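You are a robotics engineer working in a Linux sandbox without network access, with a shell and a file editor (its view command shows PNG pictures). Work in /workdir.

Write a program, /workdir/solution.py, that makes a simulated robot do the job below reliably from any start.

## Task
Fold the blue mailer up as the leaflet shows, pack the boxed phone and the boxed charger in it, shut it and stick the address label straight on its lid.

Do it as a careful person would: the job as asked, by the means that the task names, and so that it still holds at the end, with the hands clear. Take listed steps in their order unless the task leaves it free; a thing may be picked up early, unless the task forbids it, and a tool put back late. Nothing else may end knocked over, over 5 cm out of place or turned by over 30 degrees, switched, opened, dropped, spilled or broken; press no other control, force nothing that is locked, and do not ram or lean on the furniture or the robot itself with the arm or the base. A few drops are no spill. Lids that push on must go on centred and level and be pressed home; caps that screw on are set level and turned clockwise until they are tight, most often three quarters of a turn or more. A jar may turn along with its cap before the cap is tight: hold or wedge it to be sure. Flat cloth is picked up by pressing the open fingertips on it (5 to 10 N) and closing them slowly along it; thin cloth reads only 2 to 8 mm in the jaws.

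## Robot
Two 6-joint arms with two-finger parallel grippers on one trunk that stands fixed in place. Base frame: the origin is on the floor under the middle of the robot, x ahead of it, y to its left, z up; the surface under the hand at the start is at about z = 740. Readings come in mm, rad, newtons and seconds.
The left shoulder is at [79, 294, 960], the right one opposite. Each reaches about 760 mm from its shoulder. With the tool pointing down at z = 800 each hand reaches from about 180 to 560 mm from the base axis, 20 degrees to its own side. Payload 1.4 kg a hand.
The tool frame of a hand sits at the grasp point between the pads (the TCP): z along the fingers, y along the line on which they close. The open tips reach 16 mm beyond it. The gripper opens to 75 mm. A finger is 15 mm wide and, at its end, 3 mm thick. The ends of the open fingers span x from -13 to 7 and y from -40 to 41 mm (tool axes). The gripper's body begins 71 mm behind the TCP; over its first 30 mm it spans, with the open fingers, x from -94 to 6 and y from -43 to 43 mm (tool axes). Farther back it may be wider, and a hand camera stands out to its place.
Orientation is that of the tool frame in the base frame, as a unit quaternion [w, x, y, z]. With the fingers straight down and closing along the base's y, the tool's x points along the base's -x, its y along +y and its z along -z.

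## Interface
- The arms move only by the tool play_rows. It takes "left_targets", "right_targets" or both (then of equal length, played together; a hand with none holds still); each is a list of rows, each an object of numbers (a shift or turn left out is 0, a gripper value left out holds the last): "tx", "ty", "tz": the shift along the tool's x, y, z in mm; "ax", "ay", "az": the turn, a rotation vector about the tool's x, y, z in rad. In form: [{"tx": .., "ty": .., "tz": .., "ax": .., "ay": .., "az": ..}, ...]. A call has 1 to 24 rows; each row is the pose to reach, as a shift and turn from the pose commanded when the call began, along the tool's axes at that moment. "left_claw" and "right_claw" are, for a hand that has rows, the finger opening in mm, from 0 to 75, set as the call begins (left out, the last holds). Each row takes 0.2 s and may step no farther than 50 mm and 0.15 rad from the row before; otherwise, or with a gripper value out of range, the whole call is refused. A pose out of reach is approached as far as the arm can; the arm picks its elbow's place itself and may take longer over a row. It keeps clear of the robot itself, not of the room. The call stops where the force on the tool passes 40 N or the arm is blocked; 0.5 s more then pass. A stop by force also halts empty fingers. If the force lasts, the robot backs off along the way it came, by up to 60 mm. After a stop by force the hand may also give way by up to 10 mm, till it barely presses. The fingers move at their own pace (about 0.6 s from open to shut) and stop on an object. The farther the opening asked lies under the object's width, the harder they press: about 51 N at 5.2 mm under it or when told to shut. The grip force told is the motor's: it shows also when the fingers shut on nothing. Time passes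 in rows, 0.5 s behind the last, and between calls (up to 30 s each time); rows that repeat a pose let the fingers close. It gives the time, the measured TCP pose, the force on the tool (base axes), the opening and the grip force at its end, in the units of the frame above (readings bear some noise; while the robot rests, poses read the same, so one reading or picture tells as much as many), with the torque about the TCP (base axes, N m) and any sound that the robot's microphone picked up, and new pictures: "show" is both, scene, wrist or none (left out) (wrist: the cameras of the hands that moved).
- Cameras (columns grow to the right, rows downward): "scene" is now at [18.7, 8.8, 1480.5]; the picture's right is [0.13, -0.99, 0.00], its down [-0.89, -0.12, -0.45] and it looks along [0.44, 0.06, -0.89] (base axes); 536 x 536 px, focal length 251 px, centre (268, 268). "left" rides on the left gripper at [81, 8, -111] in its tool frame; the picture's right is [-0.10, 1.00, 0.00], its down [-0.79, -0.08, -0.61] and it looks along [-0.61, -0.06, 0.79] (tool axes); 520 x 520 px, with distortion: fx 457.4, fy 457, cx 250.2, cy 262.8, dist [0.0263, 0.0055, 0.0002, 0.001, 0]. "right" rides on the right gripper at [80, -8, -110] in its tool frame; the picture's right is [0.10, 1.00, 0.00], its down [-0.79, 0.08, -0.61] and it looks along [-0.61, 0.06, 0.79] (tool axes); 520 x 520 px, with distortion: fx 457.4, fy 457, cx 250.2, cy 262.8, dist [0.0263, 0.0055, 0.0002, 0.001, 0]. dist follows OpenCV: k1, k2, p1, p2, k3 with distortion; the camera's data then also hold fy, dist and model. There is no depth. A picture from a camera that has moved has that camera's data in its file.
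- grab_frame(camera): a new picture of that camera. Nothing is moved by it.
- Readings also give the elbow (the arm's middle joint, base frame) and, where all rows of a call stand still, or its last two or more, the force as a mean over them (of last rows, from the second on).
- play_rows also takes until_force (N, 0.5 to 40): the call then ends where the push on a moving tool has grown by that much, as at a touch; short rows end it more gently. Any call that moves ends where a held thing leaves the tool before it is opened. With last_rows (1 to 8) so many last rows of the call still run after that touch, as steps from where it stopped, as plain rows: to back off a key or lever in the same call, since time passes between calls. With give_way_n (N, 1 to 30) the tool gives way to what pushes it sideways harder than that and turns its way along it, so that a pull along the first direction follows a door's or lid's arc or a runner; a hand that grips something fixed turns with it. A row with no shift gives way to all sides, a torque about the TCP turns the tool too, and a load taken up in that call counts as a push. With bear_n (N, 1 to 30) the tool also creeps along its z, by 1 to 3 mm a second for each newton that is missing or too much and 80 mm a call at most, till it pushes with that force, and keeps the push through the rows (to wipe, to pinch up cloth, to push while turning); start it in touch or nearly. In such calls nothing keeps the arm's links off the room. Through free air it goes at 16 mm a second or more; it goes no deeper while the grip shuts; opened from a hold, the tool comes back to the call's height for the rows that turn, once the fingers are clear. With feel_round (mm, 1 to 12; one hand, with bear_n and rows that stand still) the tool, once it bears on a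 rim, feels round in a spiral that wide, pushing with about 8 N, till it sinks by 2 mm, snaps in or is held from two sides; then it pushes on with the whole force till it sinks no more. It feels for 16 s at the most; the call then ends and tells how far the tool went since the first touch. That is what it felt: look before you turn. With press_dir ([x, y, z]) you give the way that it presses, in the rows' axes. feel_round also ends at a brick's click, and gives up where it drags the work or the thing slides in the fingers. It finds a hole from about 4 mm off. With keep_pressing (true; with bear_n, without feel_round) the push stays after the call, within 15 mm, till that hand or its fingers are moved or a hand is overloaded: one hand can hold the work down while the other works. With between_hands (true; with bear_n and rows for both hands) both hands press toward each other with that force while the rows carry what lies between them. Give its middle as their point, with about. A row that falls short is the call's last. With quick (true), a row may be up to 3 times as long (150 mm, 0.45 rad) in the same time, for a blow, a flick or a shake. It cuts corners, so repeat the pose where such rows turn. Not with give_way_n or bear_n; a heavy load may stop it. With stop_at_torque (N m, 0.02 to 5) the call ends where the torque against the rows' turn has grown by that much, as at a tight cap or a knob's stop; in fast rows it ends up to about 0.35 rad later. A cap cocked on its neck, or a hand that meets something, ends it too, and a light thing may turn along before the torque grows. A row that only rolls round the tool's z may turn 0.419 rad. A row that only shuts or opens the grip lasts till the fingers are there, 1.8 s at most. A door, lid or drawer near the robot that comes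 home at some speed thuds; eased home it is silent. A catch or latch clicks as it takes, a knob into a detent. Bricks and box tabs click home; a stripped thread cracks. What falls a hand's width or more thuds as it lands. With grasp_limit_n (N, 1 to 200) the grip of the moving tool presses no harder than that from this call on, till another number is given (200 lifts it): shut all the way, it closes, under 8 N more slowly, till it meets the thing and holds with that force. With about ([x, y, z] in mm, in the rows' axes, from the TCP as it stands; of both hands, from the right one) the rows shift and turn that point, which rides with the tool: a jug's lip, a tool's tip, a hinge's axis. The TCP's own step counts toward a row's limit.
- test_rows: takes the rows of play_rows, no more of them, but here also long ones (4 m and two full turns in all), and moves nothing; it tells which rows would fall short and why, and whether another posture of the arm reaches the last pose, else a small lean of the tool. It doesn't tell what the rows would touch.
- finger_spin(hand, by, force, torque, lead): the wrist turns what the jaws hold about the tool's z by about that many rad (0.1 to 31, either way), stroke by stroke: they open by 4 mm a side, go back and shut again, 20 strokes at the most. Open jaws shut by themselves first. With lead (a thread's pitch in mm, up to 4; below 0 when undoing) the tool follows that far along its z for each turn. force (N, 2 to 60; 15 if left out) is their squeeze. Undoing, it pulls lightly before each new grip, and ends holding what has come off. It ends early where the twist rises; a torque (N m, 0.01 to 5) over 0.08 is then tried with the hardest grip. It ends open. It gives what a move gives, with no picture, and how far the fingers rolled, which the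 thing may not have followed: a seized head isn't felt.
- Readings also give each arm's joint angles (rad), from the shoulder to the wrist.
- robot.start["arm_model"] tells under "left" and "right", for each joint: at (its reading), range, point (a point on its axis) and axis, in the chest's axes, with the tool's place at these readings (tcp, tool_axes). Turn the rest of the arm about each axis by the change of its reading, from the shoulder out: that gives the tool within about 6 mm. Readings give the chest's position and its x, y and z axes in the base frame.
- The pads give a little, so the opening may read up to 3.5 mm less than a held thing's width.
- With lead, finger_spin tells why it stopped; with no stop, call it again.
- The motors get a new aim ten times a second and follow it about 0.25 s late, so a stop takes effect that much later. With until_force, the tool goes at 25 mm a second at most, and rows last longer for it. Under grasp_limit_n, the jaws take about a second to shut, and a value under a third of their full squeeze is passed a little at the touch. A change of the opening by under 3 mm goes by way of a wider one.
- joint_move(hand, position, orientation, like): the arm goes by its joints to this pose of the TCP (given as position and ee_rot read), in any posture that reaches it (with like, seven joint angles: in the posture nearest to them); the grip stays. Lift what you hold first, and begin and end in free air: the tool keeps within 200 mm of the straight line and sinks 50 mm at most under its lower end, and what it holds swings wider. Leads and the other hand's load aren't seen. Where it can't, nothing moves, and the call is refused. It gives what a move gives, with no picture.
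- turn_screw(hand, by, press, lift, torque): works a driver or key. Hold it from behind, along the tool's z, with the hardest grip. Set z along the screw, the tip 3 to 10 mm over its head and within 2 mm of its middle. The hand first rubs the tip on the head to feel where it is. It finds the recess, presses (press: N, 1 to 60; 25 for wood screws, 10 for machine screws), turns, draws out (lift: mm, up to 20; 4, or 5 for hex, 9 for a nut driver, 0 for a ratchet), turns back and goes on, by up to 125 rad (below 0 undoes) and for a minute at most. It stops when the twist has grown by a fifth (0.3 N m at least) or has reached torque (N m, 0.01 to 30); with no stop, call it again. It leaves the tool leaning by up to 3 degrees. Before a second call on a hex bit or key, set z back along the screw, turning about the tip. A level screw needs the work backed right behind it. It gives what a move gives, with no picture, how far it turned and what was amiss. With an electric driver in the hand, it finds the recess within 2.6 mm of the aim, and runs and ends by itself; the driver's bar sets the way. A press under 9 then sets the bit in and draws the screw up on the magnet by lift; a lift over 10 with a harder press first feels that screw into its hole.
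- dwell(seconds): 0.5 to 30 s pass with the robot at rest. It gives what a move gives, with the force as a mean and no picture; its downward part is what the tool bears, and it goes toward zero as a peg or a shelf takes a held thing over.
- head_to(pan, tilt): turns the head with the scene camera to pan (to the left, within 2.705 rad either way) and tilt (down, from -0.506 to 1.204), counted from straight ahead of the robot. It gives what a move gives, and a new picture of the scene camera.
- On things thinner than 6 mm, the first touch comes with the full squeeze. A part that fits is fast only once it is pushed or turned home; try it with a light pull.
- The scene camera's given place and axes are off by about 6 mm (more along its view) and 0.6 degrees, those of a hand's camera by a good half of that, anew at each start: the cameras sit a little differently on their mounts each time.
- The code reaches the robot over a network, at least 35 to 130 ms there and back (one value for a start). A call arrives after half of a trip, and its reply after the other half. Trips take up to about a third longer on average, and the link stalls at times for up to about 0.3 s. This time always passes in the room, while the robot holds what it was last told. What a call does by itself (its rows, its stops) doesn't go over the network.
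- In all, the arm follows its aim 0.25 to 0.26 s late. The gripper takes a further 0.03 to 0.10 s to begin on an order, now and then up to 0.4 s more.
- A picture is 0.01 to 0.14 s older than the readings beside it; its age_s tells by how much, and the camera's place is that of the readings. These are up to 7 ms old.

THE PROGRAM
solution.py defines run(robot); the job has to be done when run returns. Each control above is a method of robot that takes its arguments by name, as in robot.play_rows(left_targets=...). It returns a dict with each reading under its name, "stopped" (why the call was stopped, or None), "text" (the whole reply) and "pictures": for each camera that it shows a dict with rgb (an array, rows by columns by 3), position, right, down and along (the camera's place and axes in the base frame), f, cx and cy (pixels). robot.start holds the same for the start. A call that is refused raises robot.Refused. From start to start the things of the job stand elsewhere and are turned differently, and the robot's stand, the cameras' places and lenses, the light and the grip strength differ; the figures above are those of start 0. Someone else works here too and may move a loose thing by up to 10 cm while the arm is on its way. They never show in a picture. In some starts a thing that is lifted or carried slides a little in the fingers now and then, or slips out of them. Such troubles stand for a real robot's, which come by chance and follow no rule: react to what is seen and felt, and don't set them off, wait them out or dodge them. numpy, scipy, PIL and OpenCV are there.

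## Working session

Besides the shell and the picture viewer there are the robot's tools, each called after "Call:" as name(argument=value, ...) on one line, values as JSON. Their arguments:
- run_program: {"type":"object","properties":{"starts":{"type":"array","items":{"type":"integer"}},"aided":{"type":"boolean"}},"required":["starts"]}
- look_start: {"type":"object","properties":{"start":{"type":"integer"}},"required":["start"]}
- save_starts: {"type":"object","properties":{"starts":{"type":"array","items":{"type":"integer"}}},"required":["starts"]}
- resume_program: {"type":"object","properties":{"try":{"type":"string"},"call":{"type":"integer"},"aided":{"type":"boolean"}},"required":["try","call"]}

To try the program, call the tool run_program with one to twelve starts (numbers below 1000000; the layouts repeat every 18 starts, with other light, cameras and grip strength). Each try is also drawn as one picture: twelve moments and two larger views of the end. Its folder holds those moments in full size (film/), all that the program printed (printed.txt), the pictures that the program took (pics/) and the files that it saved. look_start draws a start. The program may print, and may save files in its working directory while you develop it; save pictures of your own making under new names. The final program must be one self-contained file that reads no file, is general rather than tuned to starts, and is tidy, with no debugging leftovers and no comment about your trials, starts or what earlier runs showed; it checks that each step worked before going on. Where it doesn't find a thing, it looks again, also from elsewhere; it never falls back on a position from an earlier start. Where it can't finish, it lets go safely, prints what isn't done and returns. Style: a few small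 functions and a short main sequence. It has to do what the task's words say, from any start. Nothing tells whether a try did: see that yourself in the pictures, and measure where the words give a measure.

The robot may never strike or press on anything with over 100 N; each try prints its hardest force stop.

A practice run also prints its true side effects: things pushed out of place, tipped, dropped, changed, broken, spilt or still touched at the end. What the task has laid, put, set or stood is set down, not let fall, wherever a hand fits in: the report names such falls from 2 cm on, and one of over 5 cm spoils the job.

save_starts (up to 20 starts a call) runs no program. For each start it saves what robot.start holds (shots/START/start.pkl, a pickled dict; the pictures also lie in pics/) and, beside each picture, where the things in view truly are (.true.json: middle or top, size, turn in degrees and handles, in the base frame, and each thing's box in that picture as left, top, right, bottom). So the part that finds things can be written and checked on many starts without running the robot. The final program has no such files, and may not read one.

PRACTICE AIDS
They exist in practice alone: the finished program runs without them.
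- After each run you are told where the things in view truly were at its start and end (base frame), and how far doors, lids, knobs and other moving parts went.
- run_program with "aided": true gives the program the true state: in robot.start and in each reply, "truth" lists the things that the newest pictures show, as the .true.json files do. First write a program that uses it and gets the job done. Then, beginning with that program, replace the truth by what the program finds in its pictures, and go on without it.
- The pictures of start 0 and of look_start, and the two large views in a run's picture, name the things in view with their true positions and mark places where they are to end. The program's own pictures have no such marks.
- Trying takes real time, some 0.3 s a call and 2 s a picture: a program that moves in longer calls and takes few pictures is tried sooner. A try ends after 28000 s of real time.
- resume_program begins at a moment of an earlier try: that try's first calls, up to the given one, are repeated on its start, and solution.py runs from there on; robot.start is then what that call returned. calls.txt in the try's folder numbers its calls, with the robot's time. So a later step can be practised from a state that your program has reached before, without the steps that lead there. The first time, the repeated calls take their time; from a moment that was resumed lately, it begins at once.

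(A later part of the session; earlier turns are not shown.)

View /workdir/runs/114_start243/film.png

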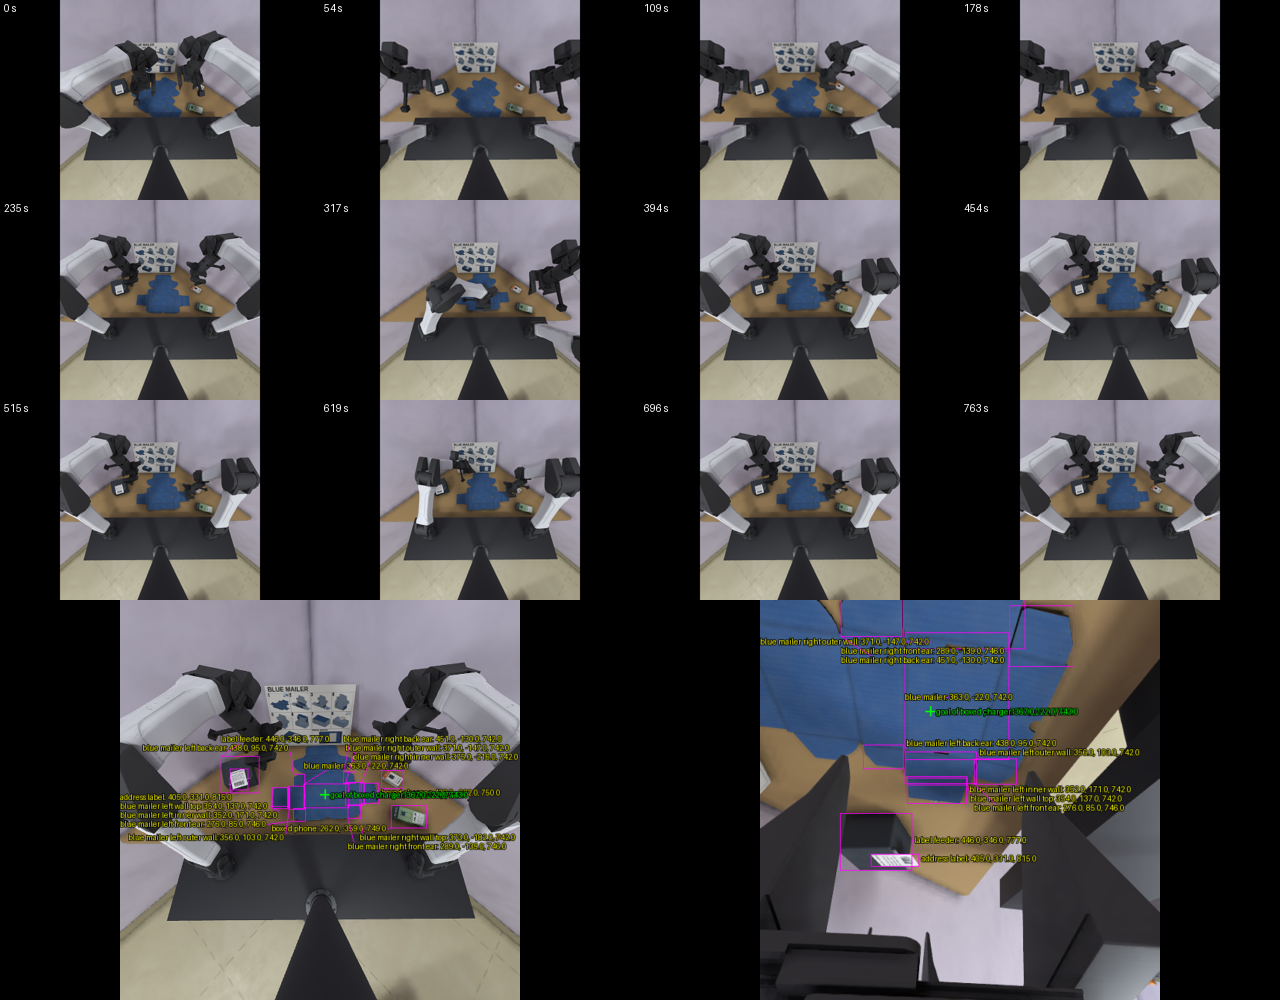

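View /workdir/runs/114_start244/film.png

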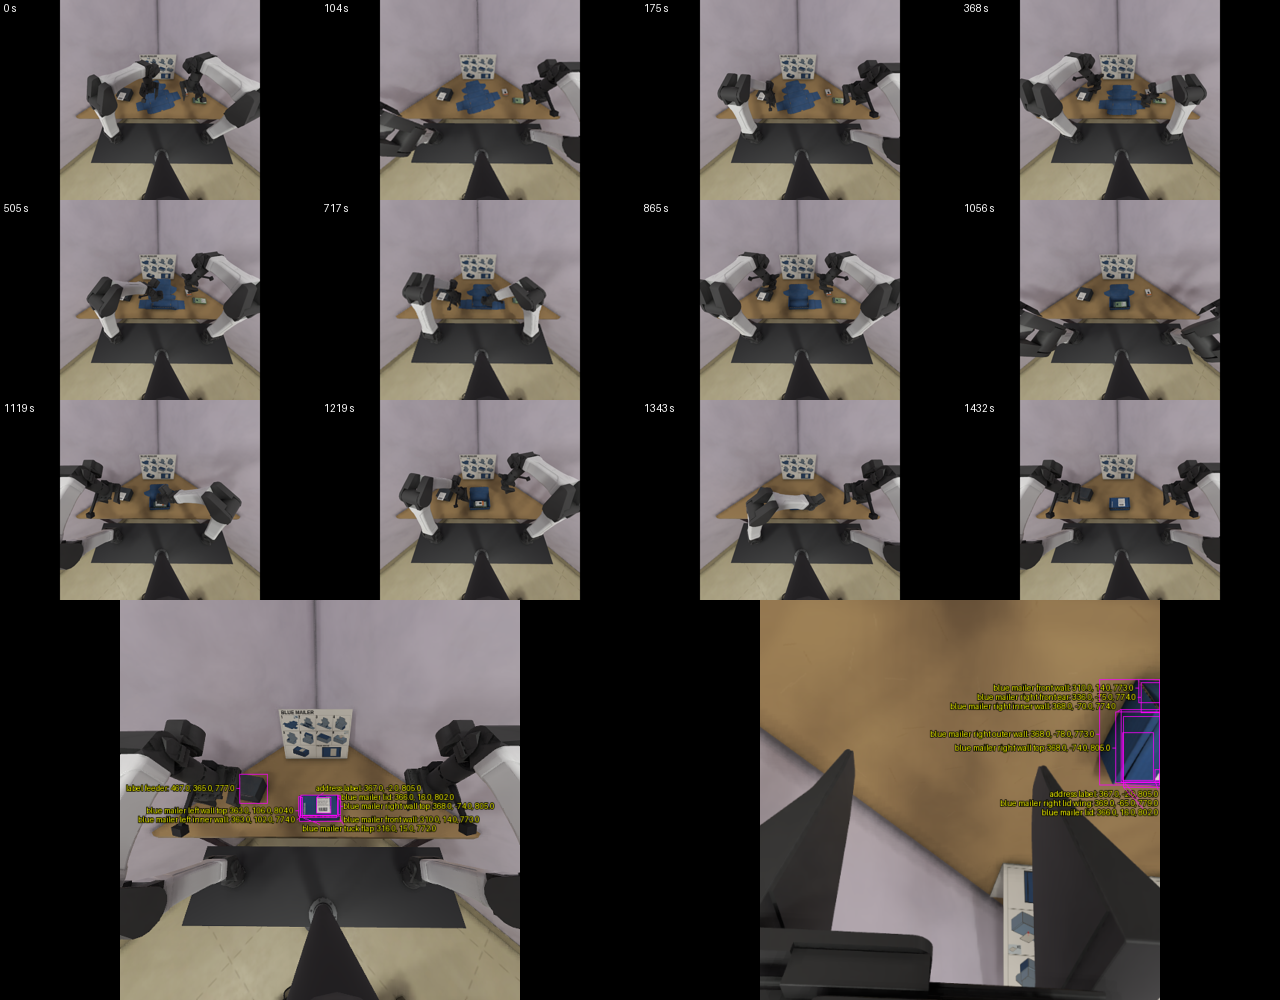

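```bash
cd /workdir; cat src/p4_fold.py | sed -n 1,330p
```

```text
# ---------------------------------------------------------------- holding and sliding

# Where one hand pins the mailer while the other works on its left: pose, jaws, wrench, and the height to come down from.
HOLDS = {'far wall': (at([0, -205, 3], tilt(90, 0, -30)), 66, [0, 0, -28, 0, 336, 0], 30),
         'base': (at([-10, -38, 4], tilt(90, -5, -30)), 0, [0, 3, -21], 85),
         'goods': (at([-8, -18, 42], tilt(90, -20, -30)), 0, [0, 0, -20], 50),
         'wall': (at([-10, -89.5, 66], tilt(0, 0, -35)), 0, [0, 0, -24], 30)}


def hold(cell, side, spot):
    """Pin the mailer with the hand of the other side, and return the hand of this side for the work."""
    if cell.held != (HAND[-side], spot):
        release(cell)
        T, jaws, push, height = HOLDS[spot]
        holder = Hand(cell, HAND[-side], side)
        approach(holder, shift(T, z=height), jaws)
        holder.press(T, push, within=6 + jaws / 10)
        cell.held = holder.name, spot
    return Hand(cell, HAND[side], side)


def release(cell):
    if cell.held:
        (hand, spot), cell.held = cell.held, None
        Hand(cell, hand).lift(HOLDS[spot][3])
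        stand_by(cell, hand)


def two_tips(R, gape, first, second):
    """The wrench when the fingertip on the tool's +y side and the other one exert these forces."""
    return np.r_[np.add(first, second), np.cross(R[:, 1] * gape / 2, np.subtract(first, second))]


def side_touch(cell, side, point, target):
    """How easily, and in what pose, a hand puts its shut fingertips to a point on its side of the mailer and goes along to target."""
    space, flip, best = Space(cell, HAND[side], 0), np.diag([1, side, 1, 1]), (-np.inf, None)
    space.other = space.other + 1000 * np.r_[Z, 0]
    options = [(abs(yaw) / 30 + abs(to_x) / 10 + abs(to_y - 10 - point[2] * .7) / 10, at(point, tilt(yaw, to_x, to_y)))
               for yaw, to_x, to_y in product((0, -45, 45, -90, 90), (0, -15, 15, 30), (0, 10, 25))]
    for cost, T in sorted(options, key=lambda option: option[0]):
        if 8 - cost > best[0]:
            near = np.array([flip @ shift(T, 0, y, z) @ flip for y, z in ((14, 14), (18, 34))])
            ease = min(8, space.ease(cell.mailer.pose @ near), space.ease(target @ near, fixed=True))
            best = max(best, (ease - cost, T), key=lambda option: option[0])
    return best


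def clamp(cell, target):
    """The best pair of hand poses for taking the mailer by its side edges, by its flat ears, or by its finished sides."""
    shifts, options = (0, 15, -15) if cell.seated else (0, 30, -30), []
    for x, y in [(x, 226) for x in shifts] + [(x, 140) for x in (-80, 80) if max(cell.angles['front'], cell.angles['back']) < 5]:
        eases, poses = zip(*(side_touch(cell, side, [x, 98, 22] if side in cell.seated else [x, y, 0], target) for side in (1, -1)))
        options.append((min(eases) - abs(x) / 25, poses))
    return zip((Hand(cell, HAND[side], side) for side in (1, -1)), max(options, key=lambda option: option[0])[1])


def slide_mailer(cell, target):
    """Take the mailer between the fingertips of both hands and slide it over the table to the pose target."""
    def together(path, **options):
        cell.move({hand.name: hand.path(*path(T, -1.5 * Z * (T[2, 3] < 25), hand.flip @ way @ hand.flip)) for hand, T in touches}, **options)

    def carried_by(T, down, D):
        along = apply(D, T[:3, 3]) - T[:3, 3]
        rub = down + .6 * down[2] * -along / (np.linalg.norm(along) + 3)
        return [(blend(np.eye(4), D, t) @ T, rub - 3 * blend(np.eye(4), D, t)[:3, 1]) for t in (.05, .25, .5, .75, 1)]

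    touches, way = list(clamp(cell, target)), inv(cell.mailer.pose) @ target
    for hand, T in touches:
        approach(hand, shift(T, 0, 14, 20), 0)
    together(lambda T, down, D: [shift(T, 0, 14, 6)], settle=True)
    together(lambda T, down, D: [(shift(T, 0, 13, -1), down), (shift(T, z=-1), down - Y), (T, down - 3 * Y)], step=4)
    together(carried_by, step=12, hold=1)
    for _ in range(2):
        cell.move({name: [(arm.goal, arm.wrench + np.r_[(arm.goal - arm.pose)[:2, 3] / 5, 0, NIL])] for name, arm in cell.arms.items()}, hold=1)
    cell.mailer.pose = target
    together(lambda T, down, D: [(T, down), shift(T, 0, 14, 2), shift(T, 0, 18, 25)], step=8)


# ---------------------------------------------------------------- front and back wall

def round_crease(crease, way, angle, along, off=0.):
    """The point so far along a panel that stands at this angle, and so far off its outer face."""
    c, s = np.cos(np.radians(angle)), np.sin(np.radians(angle))
    return crease + along * (c * way + s * Z) + off * (s * way - c * Z)


def bear_down(hand, way):
    """Press an overfolded wall on, so that it springs back no farther than upright."""
    for ahead, down, rows in ((4, 4.5, 0), (4.5, 8.5, 0), (6, 14, 0), (7.5, 19, 0), (8.7, 22, 3)):
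        hand.go((at(hand.tip(), hand.goal[:3, :3]), [way * ahead, 0, -down]), step=7, hold=rows)


def pry_front(cell):
    """One fingertip pins the base behind the crease while the other levers the front wall up by its edge."""
    def lever(point, lean, gape, pin=0, lift=0):
        R = tilt(-90, lean)
        return at(point, R, gape / 2), two_tips(R, 63, -(pin + lift) * Z, lift * turn(Y, lean) @ Z)

    def pivot():
        return np.r_[hand.tip(hand.arm.width / 2)[:2], 3]

    hand, start = Hand(cell, 'left'), np.radians(cell.angles['front'])
    edge = np.array([-51.6 - 63 * np.cos(start), -35 if heading(cell.mailer.pose) > 9 else 45, 3])
    T, push = lever(edge + 70.5 * X, -3.5, 75, 21, -4)
    if not cell.held:
        park(cell, 'right')
    approach(hand, shift(T, z=25), 75)
    hand.press(T, push)
    for jaws in (58, 56.7, 55.4):
        if jaws == 58 or hand.arm.grip < 8:
            hand.go(lever(edge + 64 * X, -3.5, 64, 21, -4), jaws=jaws * np.cos(.8 * start), grip=25, hold=9)
    hand.go(lever(pivot(), 1, hand.arm.width, 18, 1), lever(pivot(), 14, hand.arm.width, 14, 8), step=4)
    point, gape = pivot(), hand.arm.width
    lean = 36 if gape > 49 else 14
    hand.go(lever(point, lean, gape, 11, 6.4), jaws=43 if cell.angles['front'] > 5 else 52, grip=24, step=6)
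    hand.go(lever(point + Z, lean, hand.arm.width + 6), jaws=hand.arm.width + 6)
    hand.go(lever(point + 8 * Z, lean, 70), lever(point + 70 * Z, 20, 70), jaws=70, step=12)


# By the back wall's angle: the fingertip along it, to the left and off it; the hand's tilt; the push across, along and to the right.
BACK_SWEEP = ((12, 178, 54, 20, 0, -20, 45, .1, 0, .2), (28, 178, 46, 20, 0, -18, 58, .8, 0, .7),
              (45, 178, 44, 15, 0, -8, 58, 1, 0, .5), (65, 178, 46, 10, 0, 0, 52, 1, 0, .2),
              (88, 170, 45, 7, 10, 5, 42, 1, .5, 0), (105, 145, 30, 6, 55, 14, 28, 1, 1, 0),
              (120, 90, 20, 5, 70, 18, 20, 1, 1.5, 0), (135, 58, 20, 5, 70, 12, 15, 1, 1.5, 0))


def behind_lid(angle, effort=1.):
    along, y, off, yaw, to_x, to_y, across, inward, right = lookup(angle, BACK_SWEEP)
    return (at(round_crease([51.6, y, 1.5], X, angle, along, off), tilt(yaw, to_x, to_y)),
            effort * (round_crease(NIL, X, angle, -inward, -400 / along * across) - right * Y))


def raise_back(cell):
    """Press on the started front wall, which rocks the lid off the table; reach under it and swing it up."""
    def rocker(x, lean, jaw, front, rear):
        R = turn(Y, lean) @ tilt(90, 0, -15)
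        return at([x, 0, 3], R, jaw), two_tips(R, 74, -front * Z, -rear * Z)

    release(cell)
    holder, hand = Hand(cell, 'right'), Hand(cell, 'left')
    T, push = rocker(-99, -14, 37.5, 7, 0)
    approach(holder, shift(T, z=25), 75)
    holder.go(shift(T, z=25), settle=True)
    holder.go(T, (T, push), step=5)
    hand.travel(at(round_crease([51.6, 105, 1.5], X, 12, 180, 28), tilt(0, -25, 30)), 0)
    hand.go(hand.goal, settle=True)
    hand.go(behind_lid(12, 0), step=12)
    holder.go(rocker(-99, -4, 37.5, 7, 2), rocker(-25, 6, -37.5, 0, 22), step=3)
    hand.go(*map(behind_lid, (28, 45, 65, 88)), step=12, hold=1)
    hand.go(behind_lid(65, .4), behind_lid(45, 0), behind_lid(35, 0), step=15)
    cell.angles['back'] = 39
    holder.lift()
    T, jaws, push, height = HOLDS['far wall']
    holder.travel(shift(T, z=height), jaws)
    cell.mailer.pose = track(cell, [View(cell, 'scene'), View(cell, 'right')], ENDS)[0]
    holder.press(T, push, within=13)
    cell.held = 'right', 'far wall'


def at_front(point, lean, jaw=0):
    """The tool frame that puts the lower corner of a fingertip on a point, with the jaws across the front wall."""
    R = turn(Y, lean) @ tilt(-90, 0, 30)
    return at(point - 6 * R[:, 0], R, jaw)


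def on_front(angle, along, off=0., y=10):
    return round_crease([-51.6, y, 1.5], -X, angle, along, off)


def fork_front(hand, start):
    """Take the started front wall between the closing fingers, turn it in over the base and let it back."""
    def fork(angle):
        lean = -3 * (90 - angle) / (90 - start)
        slant = np.radians(angle - lean)
        point = on_front(angle, 63, 1.5) - depth * turn(Y, lean) @ Z
        return at_front(point, lean, -min(gape - 8, (depth * np.cos(slant) + 3) / np.sin(slant)) / 2), [0, 0, -5, 0, 200, 0]

    edge, inner = on_front(start, 63, 1.5), on_front(start, max(10, 63 - 22 / np.sin(np.radians(start))), -1.5)
    gape = inner[0] - edge[0] + 8
    depth = edge[2] - inner[2] - 2 + .05 * gape
    hand.travel(shift(at_front(inner, -3, gape / 2), z=30), gape)
    hand.press(at_front(inner, -3, gape / 2), -5 * Z)
    hand.go((fork(start)[0], -6 * Z), jaws=0, grip=25, hold=5)
    for angles in ((35, 45), (60, 75, 90)):
        hand.go(*[fork(max(angle, start)) for angle in angles], step=5.5)
    hand.go(*[(at_front(on_front(90 + lean, 63 - depth), lean), [0, 0, -6, 0, 200, 0]) for lean in (10, 20, 36)], jaws=0, grip=50, step=8)
    hand.go((at_front(on_front(115, 38, 2), 22, -12.5), [1, 0, -1]), jaws=25, step=6, hold=1)
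    hand.go(*[at_front(on_front(*spot), lean, -12.5) for *spot, lean in ((100, 38, 2, 10, 10), (75, 42, 3, 14, 0), (52, 52, 4, 22, 0))], step=10)


def fold_front(cell):
    """Bring the front wall up, sweep it in over the base and press it down."""
    hand, start = hold(cell, 1, 'far wall'), max(cell.angles['front'], 15)
    if start < 45:
        fork_front(hand, start)
    else:
        T = at_front(on_front(start - 12, 52, 4, 22), 0, -12.5)
        hand.travel(shift(T, z=40), 25)
        hand.go(T, step=12)
    hand.go(hand.goal, settle=True)
    hand.go(*[(at_front(on_front(angle, 54, 2, 22), lean, -12.5), [ahead, 0, -down])
              for angle, lean, ahead, down in ((72, 0, .5, 0), (92, 3, 1, .5), (110, 5, 1.3, 1.3), (128, 5, 1.5, 3))], step=8)
    bear_down(hand, 1)
    hand.go(hand.pose, *[at([x, 21, z], hand.goal[:3, :3]) for x, z in ((-11, 43), (-35, 53), (-59, 57), (-55, 99))], jaws=33, step=12)


def fold_back(cell):
    """Swing the lid over the base and press the back wall down."""
    hand, start = hold(cell, 1, 'far wall'), min(cell.angles['back'], 85)
    hand.travel(shift(behind_lid(start - 6)[0], y=62), 0)
    hand.go(behind_lid(start - 6, 0), step=15)
    hand.go(*[behind_lid(angle) for angle in (45, 65, 88, 105, 115) if angle > start], step=12)
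    hand.go(behind_lid(120, .7), (behind_lid(135)[0], [-1.5, 0, -2.5]), step=7)
    bear_down(hand, -1)
    hand.go(hand.pose)
    hand.go(*[behind_lid(angle, 0) for angle in (135, 120, 105, 88)], shift(behind_lid(88)[0], 25), step=20)


# ---------------------------------------------------------------- ears and side walls

# By an ear's angle: that of its wall, which gives way, and the hand's tilt at the back and at the front.
EAR_SWEEP = ((-34, 78, 20, 15, 42, 60, -22, 37), (-12, 78, 20, 15, 44, 60, -22, 38), (15, 82, 20, 10, 45, 60, -24, 40),
             (40, 85, 20, 2, 47, 60, -25, 40), (55, 86, 20, -4, 47, 60, -25, 40), (72, 83, 20, -10, 48, 60, -25, 40),
             (95, 76, 20, -15, 50, 60, -24, 40), (120, 68, 20, -20, 50, 60, -20, 40), (140, 63, 20, -25, 50, 60, -15, 40),
             (155, 60, 20, -25, 50, 60, -13, 40), (168, 58, 20, -25, 50, 60, -13, 40))


def fold_ear(cell, wall, side):
    """Sweep an ear round with the shut fingertips, nearly onto its wall."""
    right_wall(cell, wall, side)
    hand, end, ear, path = hold(cell, side, 'base'), ENDS[wall], (wall + ' ear', 1), []
    for angle, leaning, *tilts in EAR_SWEEP:
        panel = folded({wall: leaning, ear: angle})[ear]
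        T = at(apply(panel, [end * 69, 126 if angle < 80 else 123, -6]), tilt(*tilts[:3] if end > 0 else tilts[3:]))
        path.append((shift(T, z=max(0, 20 - apply(T, 16 * Z)[2])), (1.4 * (angle > 0) + .6 * (30 < angle < 60)) * panel[:3, 2]))
    hand.travel(shift(path[0][0], 0, 35, 15), 0)
    hand.go(path[0], step=12, settle=True)
    hand.go(path[1], step=8)
    for T, push in path[2:7]:
        hand.follow(T, push, within=5)
    hand.go(*path[7:], step=6)
    hand.go(*[shift(hand.goal, -end * x, y, z) for x, y, z in (NIL, (25, -3, 8), (40, 20, 45))], step=20)
    cell.angles.update({wall: 60, (wall + ' ear', side): 85})
    right_wall(cell, wall, side)


def right_wall(cell, wall, side, least=73):
    """Bring a wall that was pushed out upright again, the back one by the lid's wing."""
    if cell.angles[wall] < least:
        hand, end = hold(cell, side, 'base'), ENDS[wall]
        T = at([54, 122, 122], tilt(0, -14, 20)) if end > 0 else at([-64, 60, 48], tilt(30, -10, 25))
        hand.travel(shift(T, end * (20 + T[2, 3] / 45 * (90 - cell.angles[wall])), 2), 0)
        hand.go((T, -1.5 * end * X), step=12)
        hand.go(shift(T, 18 * end, 2), shift(T, 18 * end, 40, 15), step=20)
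        cell.angles[wall] = 83


def squeeze(hand, T, back, grip):
    """Shut the jaws on a flap and its wall, and let the flap spring back toward x by back."""
    hand.go(T, jaws=0, grip=grip, step=4, hold=9)
    hand.go(shift(T, back), jaws=44, hold=2)


def start_side(hand):
    """Push along the inner wall and lift its far edge by the friction of one pad, until its crease has given."""
    def edge(angle, inward, up):
        return at(round_crease([-27, 160, 0], Y, angle, 63.3), tilt(0, 0, 9), 15), round_crease(NIL, Y, angle, -inward, -up)

    def swung():
        _, y, z = hand.tip(15) - crease
        return np.degrees(np.arctan2(z, y)), np.hypot(y, z)

    T = edge(0, 0, 0)[0]
    for push in (9.5, 10.5, 8.5, 11.5):
        hand.travel(shift(T, 0, 12, 25), 30)
        hand.go(shift(T, 0, 12, 6), step=12, settle=True)
        hand.go((shift(T, 0, 12, -1), -4 * Z), (T, [0, -3, -4]), (T, [0, -push, -4]), (T, [0, -push, -1]), step=4)
        crease = hand.tip(15) - [0, 63.3, 1.5]
        hand.go(edge(6, push, 1), edge(16, push, 1.8), edge(28, min(push, 9.5), 2.3), edge(42, 8.3, 2), step=5)
        for angle in range(46, 72, 4):
            if swung()[0] < 49:
                hand.go(edge(angle, 7.5, 1.9), step=5)
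        lifted = swung()[1] > 55
        hand.go(hand.pose, shift(hand.pose, 0, 12, 16), step=12)
        if lifted:
            return
    raise Trouble('the side does not come off the table')


# Paths of the pushing fingertip at a side: its place (y, z), the hand's lean, and the push (y, z).
BY_EDGE = ((225, 4, -8, 10, -4, .3), (221, 25, -12, 10, -3.6, .3), (208, 45, -16, 11, -2.8, .3), (191, 62, -21, 13, -2.2, .3),
           (176, 75, -25, 16, -2, .3), (156, 90, -25, 20, -1.8, .3), (135, 102, -25, 22, -1.7, 0), (112, 109, -25, 24, -1.6, -.3),
           (95, 111, -25, 24, -1.5, -.5), (122, 102, -25, 27, -.5, 0), (140, 82, -25, 30, 0, 0))
BY_CREASE = ((178, 4, -20, 36, 0, 0), (163, 6, -20, 36, -3, .5), (160, 22, -22, 35, -3, 1.5), (152, 40, -25, 33, -2.5, 1.5))
UPRIGHT = ((141, 64, -25, 30, 0, 0), (124, 75, -25, 27, -1, .3), (108, 81, -25, 22, -1.5, .3), (93, 82.5, -25, 18, -2, 0))
TAKE_AGAIN = ((102, 110, -25, 30, 0, 0), (102, 78, -25, 30, 0, 0), (45, 77, -25, 30, -2, 0))
ROLL_DOWN = ((77, 62, -25, 18, -1.5, -6), (77, 52, -25, 10, -1, -9), (77, 42, -25, 5, -.5, -8), (77, 28, -20, 0, 0, -5))


def side_path(rows, gape):
    return [(at([-16, y, z], tilt(0, to_x, to_y), -gape / 2), [0, *push]) for y, z, to_x, to_y, *push in rows]


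def raise_side(hand, rows):
    """Reach under a started side and swing it up; then set the inner finger just above its top and push it upright."""
    path = side_path(rows, 0)
    hand.travel(shift(path[0][0], 0, 14, 20), 0)
    hand.go(shift(path[0][0], y=10), step=12, settle=True)
    hand.go(path[0], step=3)
    hand.go(*path[1:], step=10)
    path = side_path(UPRIGHT, 28)
    hand.go(path[0], jaws=28, step=12, settle=True)
    hand.go(*path[1:], step=8, hold=1)


def bend_top(hand):
    """Roll the inner wall over with the inner finger, which bears so close to the top crease that this one gives."""
    def finger(angle, force):
        return at(round_crease(crease, Y, angle, 18), tilt(0, -25, 18), -14), round_crease(NIL, Y, angle, -force / 8, -force)

    crease, force, last = np.array([-16, 95.5, 64.6]), 3, 180
    for _ in range(16):
        _, y, z = hand.tip(-14) - crease
        angle = max(105, np.degrees(np.arctan2(z, y)) % 360)
        if angle > 178:
            break
        force, last = min(force + 2 * (angle < last + 6), 12), angle
        if angle < 135 and force > 5 and not 14.5 < np.hypot(y, z) < 23:
```

```bash
cd /workdir; cat src/p6_main.py; cat dev/build.py
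```

```text
# ---------------------------------------------------------------- the job

def find_all(cell, view):
    """Find the flat blank, the room round it, the goods and the label; returns what is missing."""
    pose = match_mailer(view, {}, on_table(400, 60), 300, range(-60, 61, 4))[0]
    pose, score = match_mailer(view, {}, pose, 20, range(-4, 5))
    if score < .5:
        return ['mailer']
    cell.mailer.pose = pose
    find_room(cell, view)
    return find_loose(cell, view)


def working_place(cell):
    """Where the blank lies within reach of both hands, and clear of the feeder, the leaflet and the room's wall.

    It lies square to the robot, unless that leaves a hand no room between the robot and the flat front wall.
    """
    wall = cell.corner[0] - cell.corner[1] - 550
    left = min(65, apply(cell.feeder, [[-21, -60, 0], [103, -60, 0]])[:, 1].min() - (150 if 1 in cell.seated else 295))
    x = max(cell.front + 95, min(cell.leaflet - (279 if cell.angles['back'] < 25 else 230), np.clip(wall + left + 10, 357, 377)))
    cramped = x < 338 and cell.angles['front'] < 16 and cell.angles['back'] < 25
    return on_table(x - 3 * cramped, min(left, max(x - wall, np.clip(cell.mailer.pose[1, 3], 25, 40))), 17 * cramped)


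def hand_views(cell):
    """Show both hands' cameras the flat blank from many sides."""
    views = []
    for hand in SIDE:
        for T in calibration_poses(cell, hand):
            with suppress(Trouble):
                travel(cell, hand, T, 75)
                views.append(View(cell, hand))
        park(cell, hand)
    return views


def learn_arms(cell):
    """Learn from the flat blank how far the arms' readings and the cameras' places are off."""
    seek(cell, find_all)
    before, cell.place = cell.mailer.pose, working_place(cell)
    views = hand_views(cell)
    scene = seek(cell, find_all)
    if gap(before, cell.mailer.pose) @ [1, 100] > 10:
        raise Trouble('the mailer has moved')
    calibrate(cell, [scene, *views])
    scene.camera = scene.placed(cell.scene_error)
    find_room(cell, scene)
    for thing in (*cell.goods, cell.label):
        thing.sure = False
    find_loose(cell, scene)


def line_up(cell):
    """Slide the mailer to the working place unless it lies near enough, or a half-folded side leaves nothing to take it by."""
    cell.place = working_place(cell)
    for _ in range(3 * all(side in cell.seated or sum(cell.angles[name, side] for name in SIDE_PARTS) < 10 for side in (1, -1))):
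        off = *(cell.mailer.pose - cell.place)[:2, 3], heading(cell.mailer.pose) - heading(cell.place)
        if (np.abs(off) < [np.clip(cell.place[0, 3] - 310, 8, 14), 22, 6.5]).all():
            return
        release(cell)
        make_room(cell)
        slide_mailer(cell, cell.place)
        look(cell)


def back_off(cell, hand):
    """Open a hand's fingers a little, and draw them back from the work."""
    arm, idle = cell.arms[hand], np.zeros(6)
    arm.load = arm.load[:0]
    cell.play([{hand: arm.aim}] * 3, **{hand + '_claw': min(arm.width + 10, 75.)})
    cell.regain(arm)
    away = max(arm.pose @ frame(p=-60 * Z), shift(arm.pose, z=60), key=lambda T: min(margin(hand, T), 0))
    cell.move({hand: [(arm.pose, idle), (away, idle)]}, step=15)


def let_go(cell):
    """Take both hands off the work, the one that holds it last."""
    if cell.held:
        holder = Hand(cell, cell.held[0])
        holder.go((holder.pose, -15 * Z))
    for hand, arm in cell.arms.items():
        if arm.pose[2, 3] < TABLE + 240 and not (cell.held and hand == cell.held[0]):
            back_off(cell, hand)
    release(cell)


def withdraw(cell):
    """Fold both arms up, as far as that goes."""
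    for hand in sorted(SIDE, key=lambda hand: -cell.arms[hand].pose[2, 3]):
        with suppress(Trouble):
            park(cell, hand)
    cell.held = None


def recover(cell, doubt):
    """Let go and take stock after trouble, even if that gives more of it."""
    for _ in range(3):
        with suppress(Trouble):
            let_go(cell)
            return look(cell, doubt)
        withdraw(cell)
    raise Trouble('the hands cannot get clear, or a thing is lost')


def prepare(cell):
    """Find everything and learn the arms' errors; the arms stay folded up until the working place is known."""
    for _ in range(3):
        with suppress(Trouble):
            learn_arms(cell)
            return look(cell)
        if cell.place is not None:
            withdraw(cell)
    raise Trouble('not all things could be found')


def step(cell, action, expected, done, tries=7):
    """Repeat an action until it is seen to have worked; expected holds the angles that it should leave."""
    for attempt in range(tries):
        if not done():
            try:
                if attempt:
                    release(cell)
                line_up(cell)
                action()
                cell.angles.update(expected)
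                look(cell, expected)
            except Trouble:
                recover(cell, expected)
    if not done():
        raise Trouble('it does not work')


def job(cell):
    """The steps of the job: what each is, its action, the angles that it should leave, and how to tell that it is done."""
    def stands(name, least):
        return lambda: cell.angles[name] >= least

    yield 'start the front wall', partial(pry_front, cell), {'front': 20}, stands('front', 16)
    yield 'raise the back wall', partial(raise_back, cell), {'back': 39, 'front': 10}, stands('back', 25)
    yield 'fold the back wall', partial(fold_back, cell), {'back': 80}, stands('back', 74)
    yield 'lift the front wall', partial(pry_front, cell), {'front': 22, 'back': 78}, stands('front', 18)
    yield 'fold the front wall', partial(fold_front, cell), {'front': 78, 'back': 70}, stands('front', 74)
    for wall, s in (('front', 1), ('front', -1), ('back', -1), ('back', 1)):
        ear = wall + ' ear', s
        yield f'fold the {HAND[s]} {wall} ear', partial(fold_ear, cell, wall, s), {wall: 80, ear: 85}, stands(ear, 72)
    for s in (1, -1):
        yield (f'fold the {HAND[s]} wall', partial(fold_side, cell, s), {('outer', s): 89.6, 'front': 88, 'back': 88},
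               partial(cell.seated.__contains__, s))
    for good in cell.goods:
        yield f'pack the {good.name}', partial(pack, cell, good), {}, partial(getattr, good, 'placed')
    for s in (1, -1):
        yield f'fold the {HAND[s]} wing', partial(fold_wing, cell, s), {('wing', s): 90, 'back': 89}, stands(('wing', s), 82)
    yield 'fold the tuck flap', partial(fold_tuck, cell), {'tuck': 48, 'back': 85}, stands('tuck', 38)
    yield 'shut the lid', partial(shut_lid, cell), {'lid': 91, 'tuck': 88, 'back': 90, ('wing', 1): 89, ('wing', -1): 89}, stands('lid', 84)
    yield 'press the lid home', partial(square_lid, cell), {'lid': 91, 'back': 90}, stands('back', 87.5)
    yield 'stick the label on', partial(stick_label, cell), {'lid': 91}, lambda: cell.label.placed


def run(robot):
    cell = Cell(robot)
    steps = list(job(cell))
    try:
        prepare(cell)
        while steps:
            step(cell, *steps[0][1:])
            steps.pop(0)
    except Exception as trouble:        # whatever went wrong, the hands must let go
        print(f"Not done: {', '.join(what for what, *_ in steps)} ({trouble}).")
        with suppress(Trouble, robot.Refused):
            let_go(cell)
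import sys,glob
def source(): return ''.join(open(f).read() for f in sorted(glob.glob('/workdir/src/p*.py')))
def load():
    if open('/workdir/dev/sol.py').read()==source(): sys.path.insert(0,'/workdir/dev'); import sol; return sol
    import types; m=types.ModuleType('sol'); open('/workdir/dev/sol.py','w').write(source()); sys.path.insert(0,'/workdir/dev'); import sol; return sol
if __name__=='__main__':
    s=source()
    if len(sys.argv)>1: s+='\n\n'+'\n'.join(sys.argv[2:])+'\n'+''.join(open(f'/workdir/dev/{n}.py').read() for n in sys.argv[1].split(','))
    open('/workdir/solution.py','w').write(s)
```

```bash
cd /workdir; cmp solution.py keep/plain_113.py && echo same; cut -c1-200 runs/114_start243/calls.txt | sed -n 120,402p | head -150; ls runs/114_start243/pics | grep png | tr '\n' ' '
```

```text
same
120 214.3 s play_rows
121 218.7 s play_rows
122 219.6 s play_rows
123 220.6 s play_rows
124 222.6 s play_rows
125 223.4 s joint_move
126 224.3 s play_rows
127 227.7 s play_rows
128 228.5 s joint_move
129 230.2 s play_rows
130 234.6 s play_rows
131 234.7 s grab_frame
132 234.7 s grab_frame
133 234.8 s grab_frame
134 241.3 s play_rows
135 244.0 s play_rows
136 244.1 s grab_frame
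137 244.1 s grab_frame
138 250.8 s play_rows
139 252.9 s play_rows
140 252.9 s grab_frame
141 253.0 s grab_frame
142 254.2 s play_rows
143 254.9 s play_rows
144 257.0 s play_rows
145 258.9 s play_rows
146 259.8 s play_rows
147 260.8 s play_rows
148 262.8 s play_rows
149 263.6 s play_rows
150 267.4 s play_rows
151 269.1 s play_rows
152 273.6 s play_rows
153 273.7 s grab_frame
154 273.7 s grab_frame
155 273.8 s grab_frame
156 277.9 s play_rows
157 283.4 s play_rows
158 283.4 s grab_frame
159 283.5 s grab_frame
160 284.6 s play_rows
161 285.3 s play_rows
162 287.1 s play_rows
163 289.7 s play_rows
164 292.3 s play_rows
165 294.6 s play_rows
166 296.4 s play_rows
167 297.3 s play_rows
168 299.4 s play_rows
169 302.3 s play_rows
170 306.1 s play_rows
171 306.2 s grab_frame
172 306.2 s grab_frame
173 306.3 s grab_frame
174 310.6 s play_rows
175 316.0 s play_rows
176 316.8 s play_rows
177 316.8 s grab_frame
178 316.9 s grab_frame
179 318.0 s play_rows
180 318.8 s play_rows
181 320.6 s play_rows
182 323.1 s play_rows
183 325.3 s play_rows
184 327.2 s play_rows
185 328.2 s play_rows
186 330.2 s play_rows
187 333.2 s play_rows
188 337.0 s play_rows
189 337.1 s grab_frame
190 337.1 s grab_frame
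191 337.2 s grab_frame
192 343.7 s play_rows
193 345.2 s play_rows
194 345.2 s grab_frame
195 345.3 s grab_frame
196 346.2 s play_rows
197 347.0 s play_rows
198 348.8 s play_rows
199 354.4 s play_rows
200 355.8 s play_rows
201 356.5 s play_rows
202 357.3 s play_rows
203 358.6 s play_rows
204 361.6 s play_rows
205 366.7 s play_rows
206 369.9 s play_rows
207 371.9 s play_rows
208 375.7 s play_rows
209 377.3 s play_rows
210 377.3 s grab_frame
211 377.4 s grab_frame
212 379.1 s play_rows
213 379.8 s play_rows
214 381.9 s play_rows
215 386.3 s play_rows
216 391.7 s play_rows
217 393.9 s play_rows
218 393.9 s grab_frame
219 393.9 s grab_frame
220 396.5 s play_rows
221 399.3 s play_rows
222 404.7 s play_rows
223 406.4 s play_rows
224 406.5 s grab_frame
225 406.5 s grab_frame
226 407.4 s play_rows
227 408.2 s play_rows
228 410.0 s play_rows
229 416.0 s play_rows
230 417.3 s play_rows
231 418.1 s play_rows
232 418.9 s play_rows
233 420.3 s play_rows
234 423.3 s play_rows
235 428.4 s play_rows
236 431.7 s play_rows
237 433.8 s play_rows
238 436.0 s play_rows
239 437.3 s play_rows
240 437.4 s grab_frame
241 437.4 s grab_frame
242 439.2 s play_rows
243 439.9 s play_rows
244 442.0 s play_rows
245 446.7 s play_rows
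246 452.1 s play_rows
247 454.1 s play_rows
248 454.1 s grab_frame
249 454.2 s grab_frame
250 456.9 s play_rows
251 459.9 s play_rows
252 465.4 s play_rows
253 467.2 s play_rows
254 467.2 s grab_frame
255 467.3 s grab_frame
256 468.3 s play_rows
257 469.0 s play_rows
258 470.8 s play_rows
259 476.8 s play_rows
260 478.2 s play_rows
261 479.0 s play_rows
262 479.7 s play_rows
263 481.1 s play_rows
264 484.1 s play_rows
265 489.3 s play_rows
266 492.6 s play_rows
267 494.6 s play_rows
268 496.8 s play_rows
269 498.1 s play_rows
000_left.png 000_right.png 000_scene.png 006_scene.png 011_left.png 013_left.png 016_left.png 018_left.png 021_left.png 023_left.png 026_left.png 028_left.png 031_left.png 033_left.png 039_right.png 041_right.png 044_right.png 046_right.png 049_right.png 051_right.png 054_right.png 056_right.png 059_right.png 061_right.png 066_scene.png 072_scene.png 073_left.png 074_right.png 075_scene.png 076_left.png 077_right.png 083_scene.png 098_scene.png 099_left.png 100_right.png 106_scene.png 120_scene.png 121_left.png 122_right.png 128_scene.png 133_scene.png 134_left.png 137_scene.png 138_right.png 155_scene.png 156_left.png 157_right.png 160_scene.png 161_left.png 164_scene.png 165_right.png 178_scene.png 179_left.png 180_right.png 183_scene.png 184_left.png 197_scene.png 198_left.png 199_right.png 203_scene.png 204_left.png 216_scene.png 217_left.png 218_right.png 221_scene.png 222_right.png 238_scene.png 239_right.png 246_scene.png 247_left.png 252_scene.png 253_right.png 269_scene.png 270_right.png 277_scene.png 278_left.png 283_scene.png 284_right.png 300_scene.png 301_right.png 308_scene.png 309_left.png 314_scene.png 315_right.png 331_scene.png 332_right.png 339_scene.png 340_left.png 345_scene.png 346_right.png 361_scene.png 362_right.png 369_scene.png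 370_left.png 375_scene.png 376_right.png 391_scene.png 392_right.png 399_scene.png 400_left.png 405_scene.png 406_right.png 421_scene.png 422_right.png 429_scene.png 430_left.png 
```

```bash
cd /workdir; cat dev/h.py; cat dev/acts.py
```

```text
# ---- dev harness (options set above: UNTIL, RESUME, TRUTH, ...)
import sys, os, pickle, time, traceback, copy
np.set_printoptions(precision=1, suppress=True, linewidth=250)
OPT = lambda k, d=None: globals().get(k, d)
LOG = open('log.txt', 'w', buffering=1)
def log(*a): print(*a, file=LOG)
AB = {'front wall':'F','back wall':'B','lid':'Lid','tuck flap':'Tk','left front ear':'lfe','right front ear':'rfe','left back ear':'lbe','right back ear':'rbe','left outer wall':'lo','left wall top':'lt','left inner wall':'li','right outer wall':'ro','right wall top':'rt','right inner wall':'ri','left lid wing':'lw','right lid wing':'rw'}
KEY = {'front wall':'front','back wall':'back','lid':'lid','tuck flap':'tuck',**{f'{h} {a}':(b,s) for h,s in SIDE.items() for a,b in (('front ear','front ear'),('back ear','back ear'),('outer wall','outer'),('wall top','top'),('inner wall','inner'),('lid wing','wing'))}}
SHORT = {KEY[k]: v for k, v in AB.items()}
def show(A): return ' '.join(f'{SHORT[k]}={v:.0f}' for k, v in A.items() if abs(v) > 1.5)
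class Spy:
    def __init__(s, robot):
        s.r, s.n, s.start, s.Refused, s.T, s.fresh, s.cell, s.clock = robot, 0, robot.start, robot.Refused, {}, {}, None, 0
        s.note(robot.start)
    def note(s, r):
        s.fresh = {t['name']: t for t in r.get('truth', [])}
        for n, t in s.fresh.items():
            if not n.startswith('blue') and n in s.T:
                a, b = (np.array(x.get('centre', x.get('top', NIL))) for x in (t, s.T[n]))
                if np.abs(a - b).max() > 8 and not (s.cell and max(a.width for a in s.cell.arms.values() if a.grip > 15 or a is s.cell.arms['left']) and any(a.grip > 15 and a.width > 30 for a in s.cell.arms.values())): log('   MOVED', s.n, n, b, '->', a, t.get('yaw'))
        s.T.update(s.fresh); s.clock = r.get('clock', s.clock)
    def __getattr__(s, name):
        def f(**kw):
            try: r = getattr(s.r, name)(**kw)
            except s.Refused as e: s.n += 1; log('   REFUSED', s.n, name, e); raise
            s.n += 1; s.note(r); s.last = r
            extra = [l for l in r['text'].split('\n') if not l.startswith(('left_', 'right_', 'chest', 'head', 'clock', 'taken', 'stops so')) and 'joints allow' not in l]
            if extra: log('   !', s.n, extra)
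            if name == 'joint_move' and s.n > 60: log('   SWING', s.n, kw['hand'], np.array(r['left_contact_force']), np.array(r['right_contact_force']), s.cell.held)
            return r
        return f
    def angles(s): return {KEY[n[12:]]: t['now'] for n, t in s.T.items() if n[12:] in KEY and n.startswith('blue')}
    def pose(s):
        m = s.T.get('blue mailer')
        if not m: return None
        P, Q = [(0, 0)], [m['centre'][:2]]
        for n, p in (('front wall', (-51.6, 0)), ('back wall', (51.6, 0)), ('left outer wall', (0, 93.2)), ('right outer wall', (0, -93.2))):
            if 'blue mailer ' + n in s.fresh: P.append(p); Q.append(s.fresh['blue mailer ' + n]['pivot'][:2])
        P, Q = np.array(P, float), np.array(Q, float); a = m['yaw'] + 90; H = (P - P.mean(0)).T @ (Q - Q.mean(0))
        if len(P) > 3: a = np.degrees(np.arctan2(H[0, 1] - H[1, 0], H[0, 0] + H[1, 1]))
        return on_table(*(Q.mean(0) - turn(Z, a)[:2, :2] @ P.mean(0)), a)
    def state(s):
        M = s.pose()
        return '' if M is None else f"M[{M[0,3]:.0f} {M[1,3]:.0f} {heading(M):.1f}]" + (f" t{s.T['blue mailer']['tilt']:.0f}" if s.T['blue mailer']['tilt'] > .5 else '') + ' ' + show(s.angles())
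def caller():
    names = [f.name + ':' + str(f.lineno) for f in traceback.extract_stack() if f.name not in ('move', 'play', 'go', 'logged', '_move', 'caller', '<lambda>', 'traced') and f.filename == __file__]
    return '/'.join(n.split(':')[0] for n in names[-2:-1]) + '/' + names[-1]
_move = Rig.move
def logged(cell, paths, **kw):
    try: _move(cell, paths, **kw)
    finally:
      for hand in paths:
        a = cell.arms[hand]; dump('servo.pkl', (cell.robot.n, hand, caller(), a.goal_q, a.q, ik(hand, a.aim), a.way, a.wrench, kw, cell.robot.last[hand + '_contact_force']))
        M = inv(cell.mailer.pose); p, g = apply(M @ a.pose, 16 * Z), apply(M @ a.goal, 16 * Z)
        log(f'{cell.robot.n:3d} {caller():28s} {hand[0]} {p} e{p-g} w{a.width:.0f} g{a.grip:.0f} r{np.linalg.norm(cell.robot.last[hand+"_contact_force"]):.0f} |', cell.robot.state())
        if OPT('FILM') and any(k in caller() for k in FILM): cell.robot.grab_frame(camera='scene'); cell.robot.grab_frame(camera=hand)
Rig.move = logged
def dump(name, data):
    with open(name, 'ab') as f: pickle.dump(data, f)
def bare(view):
    v = copy.copy(view); v.__dict__ = {k: x for k, x in view.__dict__.items() if k in ('name', 'picture', 'given', 'mount', 'q', 'way', 'camera', 'tint')}
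    return v.__dict__
def pose_err(P, M): return f'[{P[0,3]-M[0,3]:.1f} {P[1,3]-M[1,3]:.1f} {heading(P)-heading(M):.1f}]'
_track = track
def track(cell, views, doubt=()):
    t = time.process_time(); rob = cell.robot; pose, A = _track(cell, views, doubt); TA, TM = rob.angles(), rob.pose()
    dump('looks.pkl', dict(n=rob.n, views=[bare(v) for v in views], pose=cell.mailer.pose, angles=dict(cell.angles), doubt=list(doubt), TA=TA, TM=TM, T=rob.T, held=cell.held, arms={h: a.shape for h, a in cell.arms.items()}))
    if TM is None: log(f'{rob.n:3d}   TRACK', pose[:2, 3], f'{heading(pose):.1f}', show(A)); return pose, A
    log(f'{rob.n:3d}   TRACK {[v.name[0] for v in views]} err', pose_err(pose, TM), ' '.join(f'{SHORT[k]}:{A[k]:.0f}/{v:.0f}' for k, v in TA.items() if abs(A[k] - v) > 3 or k in doubt), f'({time.process_time()-t:.1f}s)')
    if OPT('TRUTH'):
        A = {**A, **TA}
        if gap(pose, TM) @ [1, 100] > 9 or TRUTH > 1: pose = TM
    return pose, A
_calibrate = calibrate
def calibrate(cell, views):
    t = time.process_time(); dump('cal.pkl', dict(views=[bare(v) for v in views], pose=cell.mailer.pose, TM=cell.robot.pose(), start=cell.robot.start))
    r = _calibrate(cell, views); TM = cell.robot.pose()
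    log('    CAL', r, TM is not None and pose_err(cell.mailer.pose, TM), f'({time.process_time()-t:.1f}s)'); return r
def keep(cell, k, what):
    rob = cell.robot; cell.robot = None
    dump('states.pkl', dict(k=k, what=what, n=rob.n, cell=pickle.dumps(cell.__dict__ | dict(arms={h: a.__dict__ for h, a in cell.arms.items()}, mailer=cell.mailer.__dict__, label=cell.label.__dict__, goods=[g.__dict__ for g in cell.goods])), T=rob.T, start=rob.start if k == 0 or OPT('RESUME') else None))
    cell.robot = rob
def records(path):
    with open(path, 'rb') as f:
        while f.peek(1): yield pickle.load(f)
def restore(rob):
    global RESUME
    if isinstance(RESUME, dict): RESUME = RESUME[int(os.getcwd().split('start')[-1].split('_')[0])]
    all_ = list(records(f'/workdir/runs/{RESUME[0]}/states.pkl')); st = [s for s in all_ if s['n'] == RESUME[1]][-1]
    rob.start, rob.n, rob.T = all_[0]['start'], st['n'], st['T']; cell = Cell(rob); d = pickle.loads(st['cell'])
    for h, a in d.pop('arms').items(): cell.arms[h].__dict__.update(a)
    for t, x in zip([cell.mailer, cell.label, *cell.goods], [d.pop('mailer'), d.pop('label'), *d.pop('goods')]): t.__dict__.update(x)
    cell.__dict__.update(d, robot=rob)
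    if st.get('plain'):
        now = rob.dwell(seconds=.5)
        for h, a in cell.arms.items(): a.read(now); a.rest(read_tool(now, h), False)
    return cell, st['k']
class Enough(Exception): pass
def _init(s, *a):
    Exception.__init__(s, *a); log('   TROUBLE', *a)
Trouble.__init__ = _init
_find_thing = find_thing
def find_thing(view, thing, *a):
    pose, score = _find_thing(view, thing, *a); log('      find', view.name, thing.name, pose[:3, 3], f'{heading(pose):.0f} score {score:.2f}'); return pose, score
def run(robot):
    rob = Spy(robot); t0 = time.time(); what = 'prepare'
    cell, first = restore(rob) if OPT('RESUME') else (Cell(rob), -1)
    rob.cell = cell
    try:
        if first < 0: prepare(cell)
        if OPT('experiment'): keep(cell, max(first, 0), 'exp'); log('=== exp', rob.n); experiment(cell); raise Enough
        for k, (what, *task) in enumerate(job(cell)):
            if k < first: continue
            keep(cell, k, what); log(f'=== {k} {what} (call {rob.n}, clock {rob.clock:.0f}, real {time.time()-t0:.0f}, cpu {time.process_time():.0f})', rob.state())
            if k == OPT('UNTIL'): raise Enough
            step(cell, *task, **({'tries': TRIES} if OPT('TRIES') else {}))
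        what = 'END'
    except Enough: pass
    except Exception as e:
        log(traceback.format_exc()); what += ' FAILED ' + repr(e)
        with suppress(Exception): let_go(cell)
    keep(cell, 99, 'stop'); log('=== stop', what, rob.state(), [t for n, t in rob.T.items() if 'label' in n]); print(what, rob.n, rob.state())
import sys,re,glob
# acts.py RUN [starts]: per step, the actions that ran and the mailer's true pose before each slide
for d in sorted(glob.glob(f'/workdir/runs/{sys.argv[1]}_start*')):
    if len(sys.argv)>2 and d.split('start')[-1] not in sys.argv[2:]: continue
    out=[];prev=None;M=''
    for l in open(d+'/log.txt'):
        m=re.match(r'=== (\d+)',l)
        if m: out.append('|'+m[1]); prev=None
        if 'TRACK' in l and 'err' in l and prev: prev='-'
        if 'TROUBLE' in l: out.append('T!')
        m=re.match(r'\s*(\d+) (\S+)\s+([lr]) \[',l)
        if m:
            f=m[2].split(':')[0].split('/'); a=None
            if 'together' in f: a='slide'
            elif 'slide_good' in f: a='good'
            elif f[0]=='step' and f[1]!='line_up' or f[0]=='fold_side': a='.'
            if a and a!=prev: out.append(a+(M if a=='slide' else '')); prev=a
            x=re.search(r'M\[(\S+) (\S+) (\S+)\]',l); M=f'({x[1]},{x[2]},{float(x[3]):.0f})' if x else ''
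    print(d.split('start')[-1],re.sub(r'\|\d+ \. ','',' '.join(out)+' '))
```

```bash
cd /workdir; python3 dev/build.py h "UNTIL=2" "TRIES=4"
```

```text
(no output)
```

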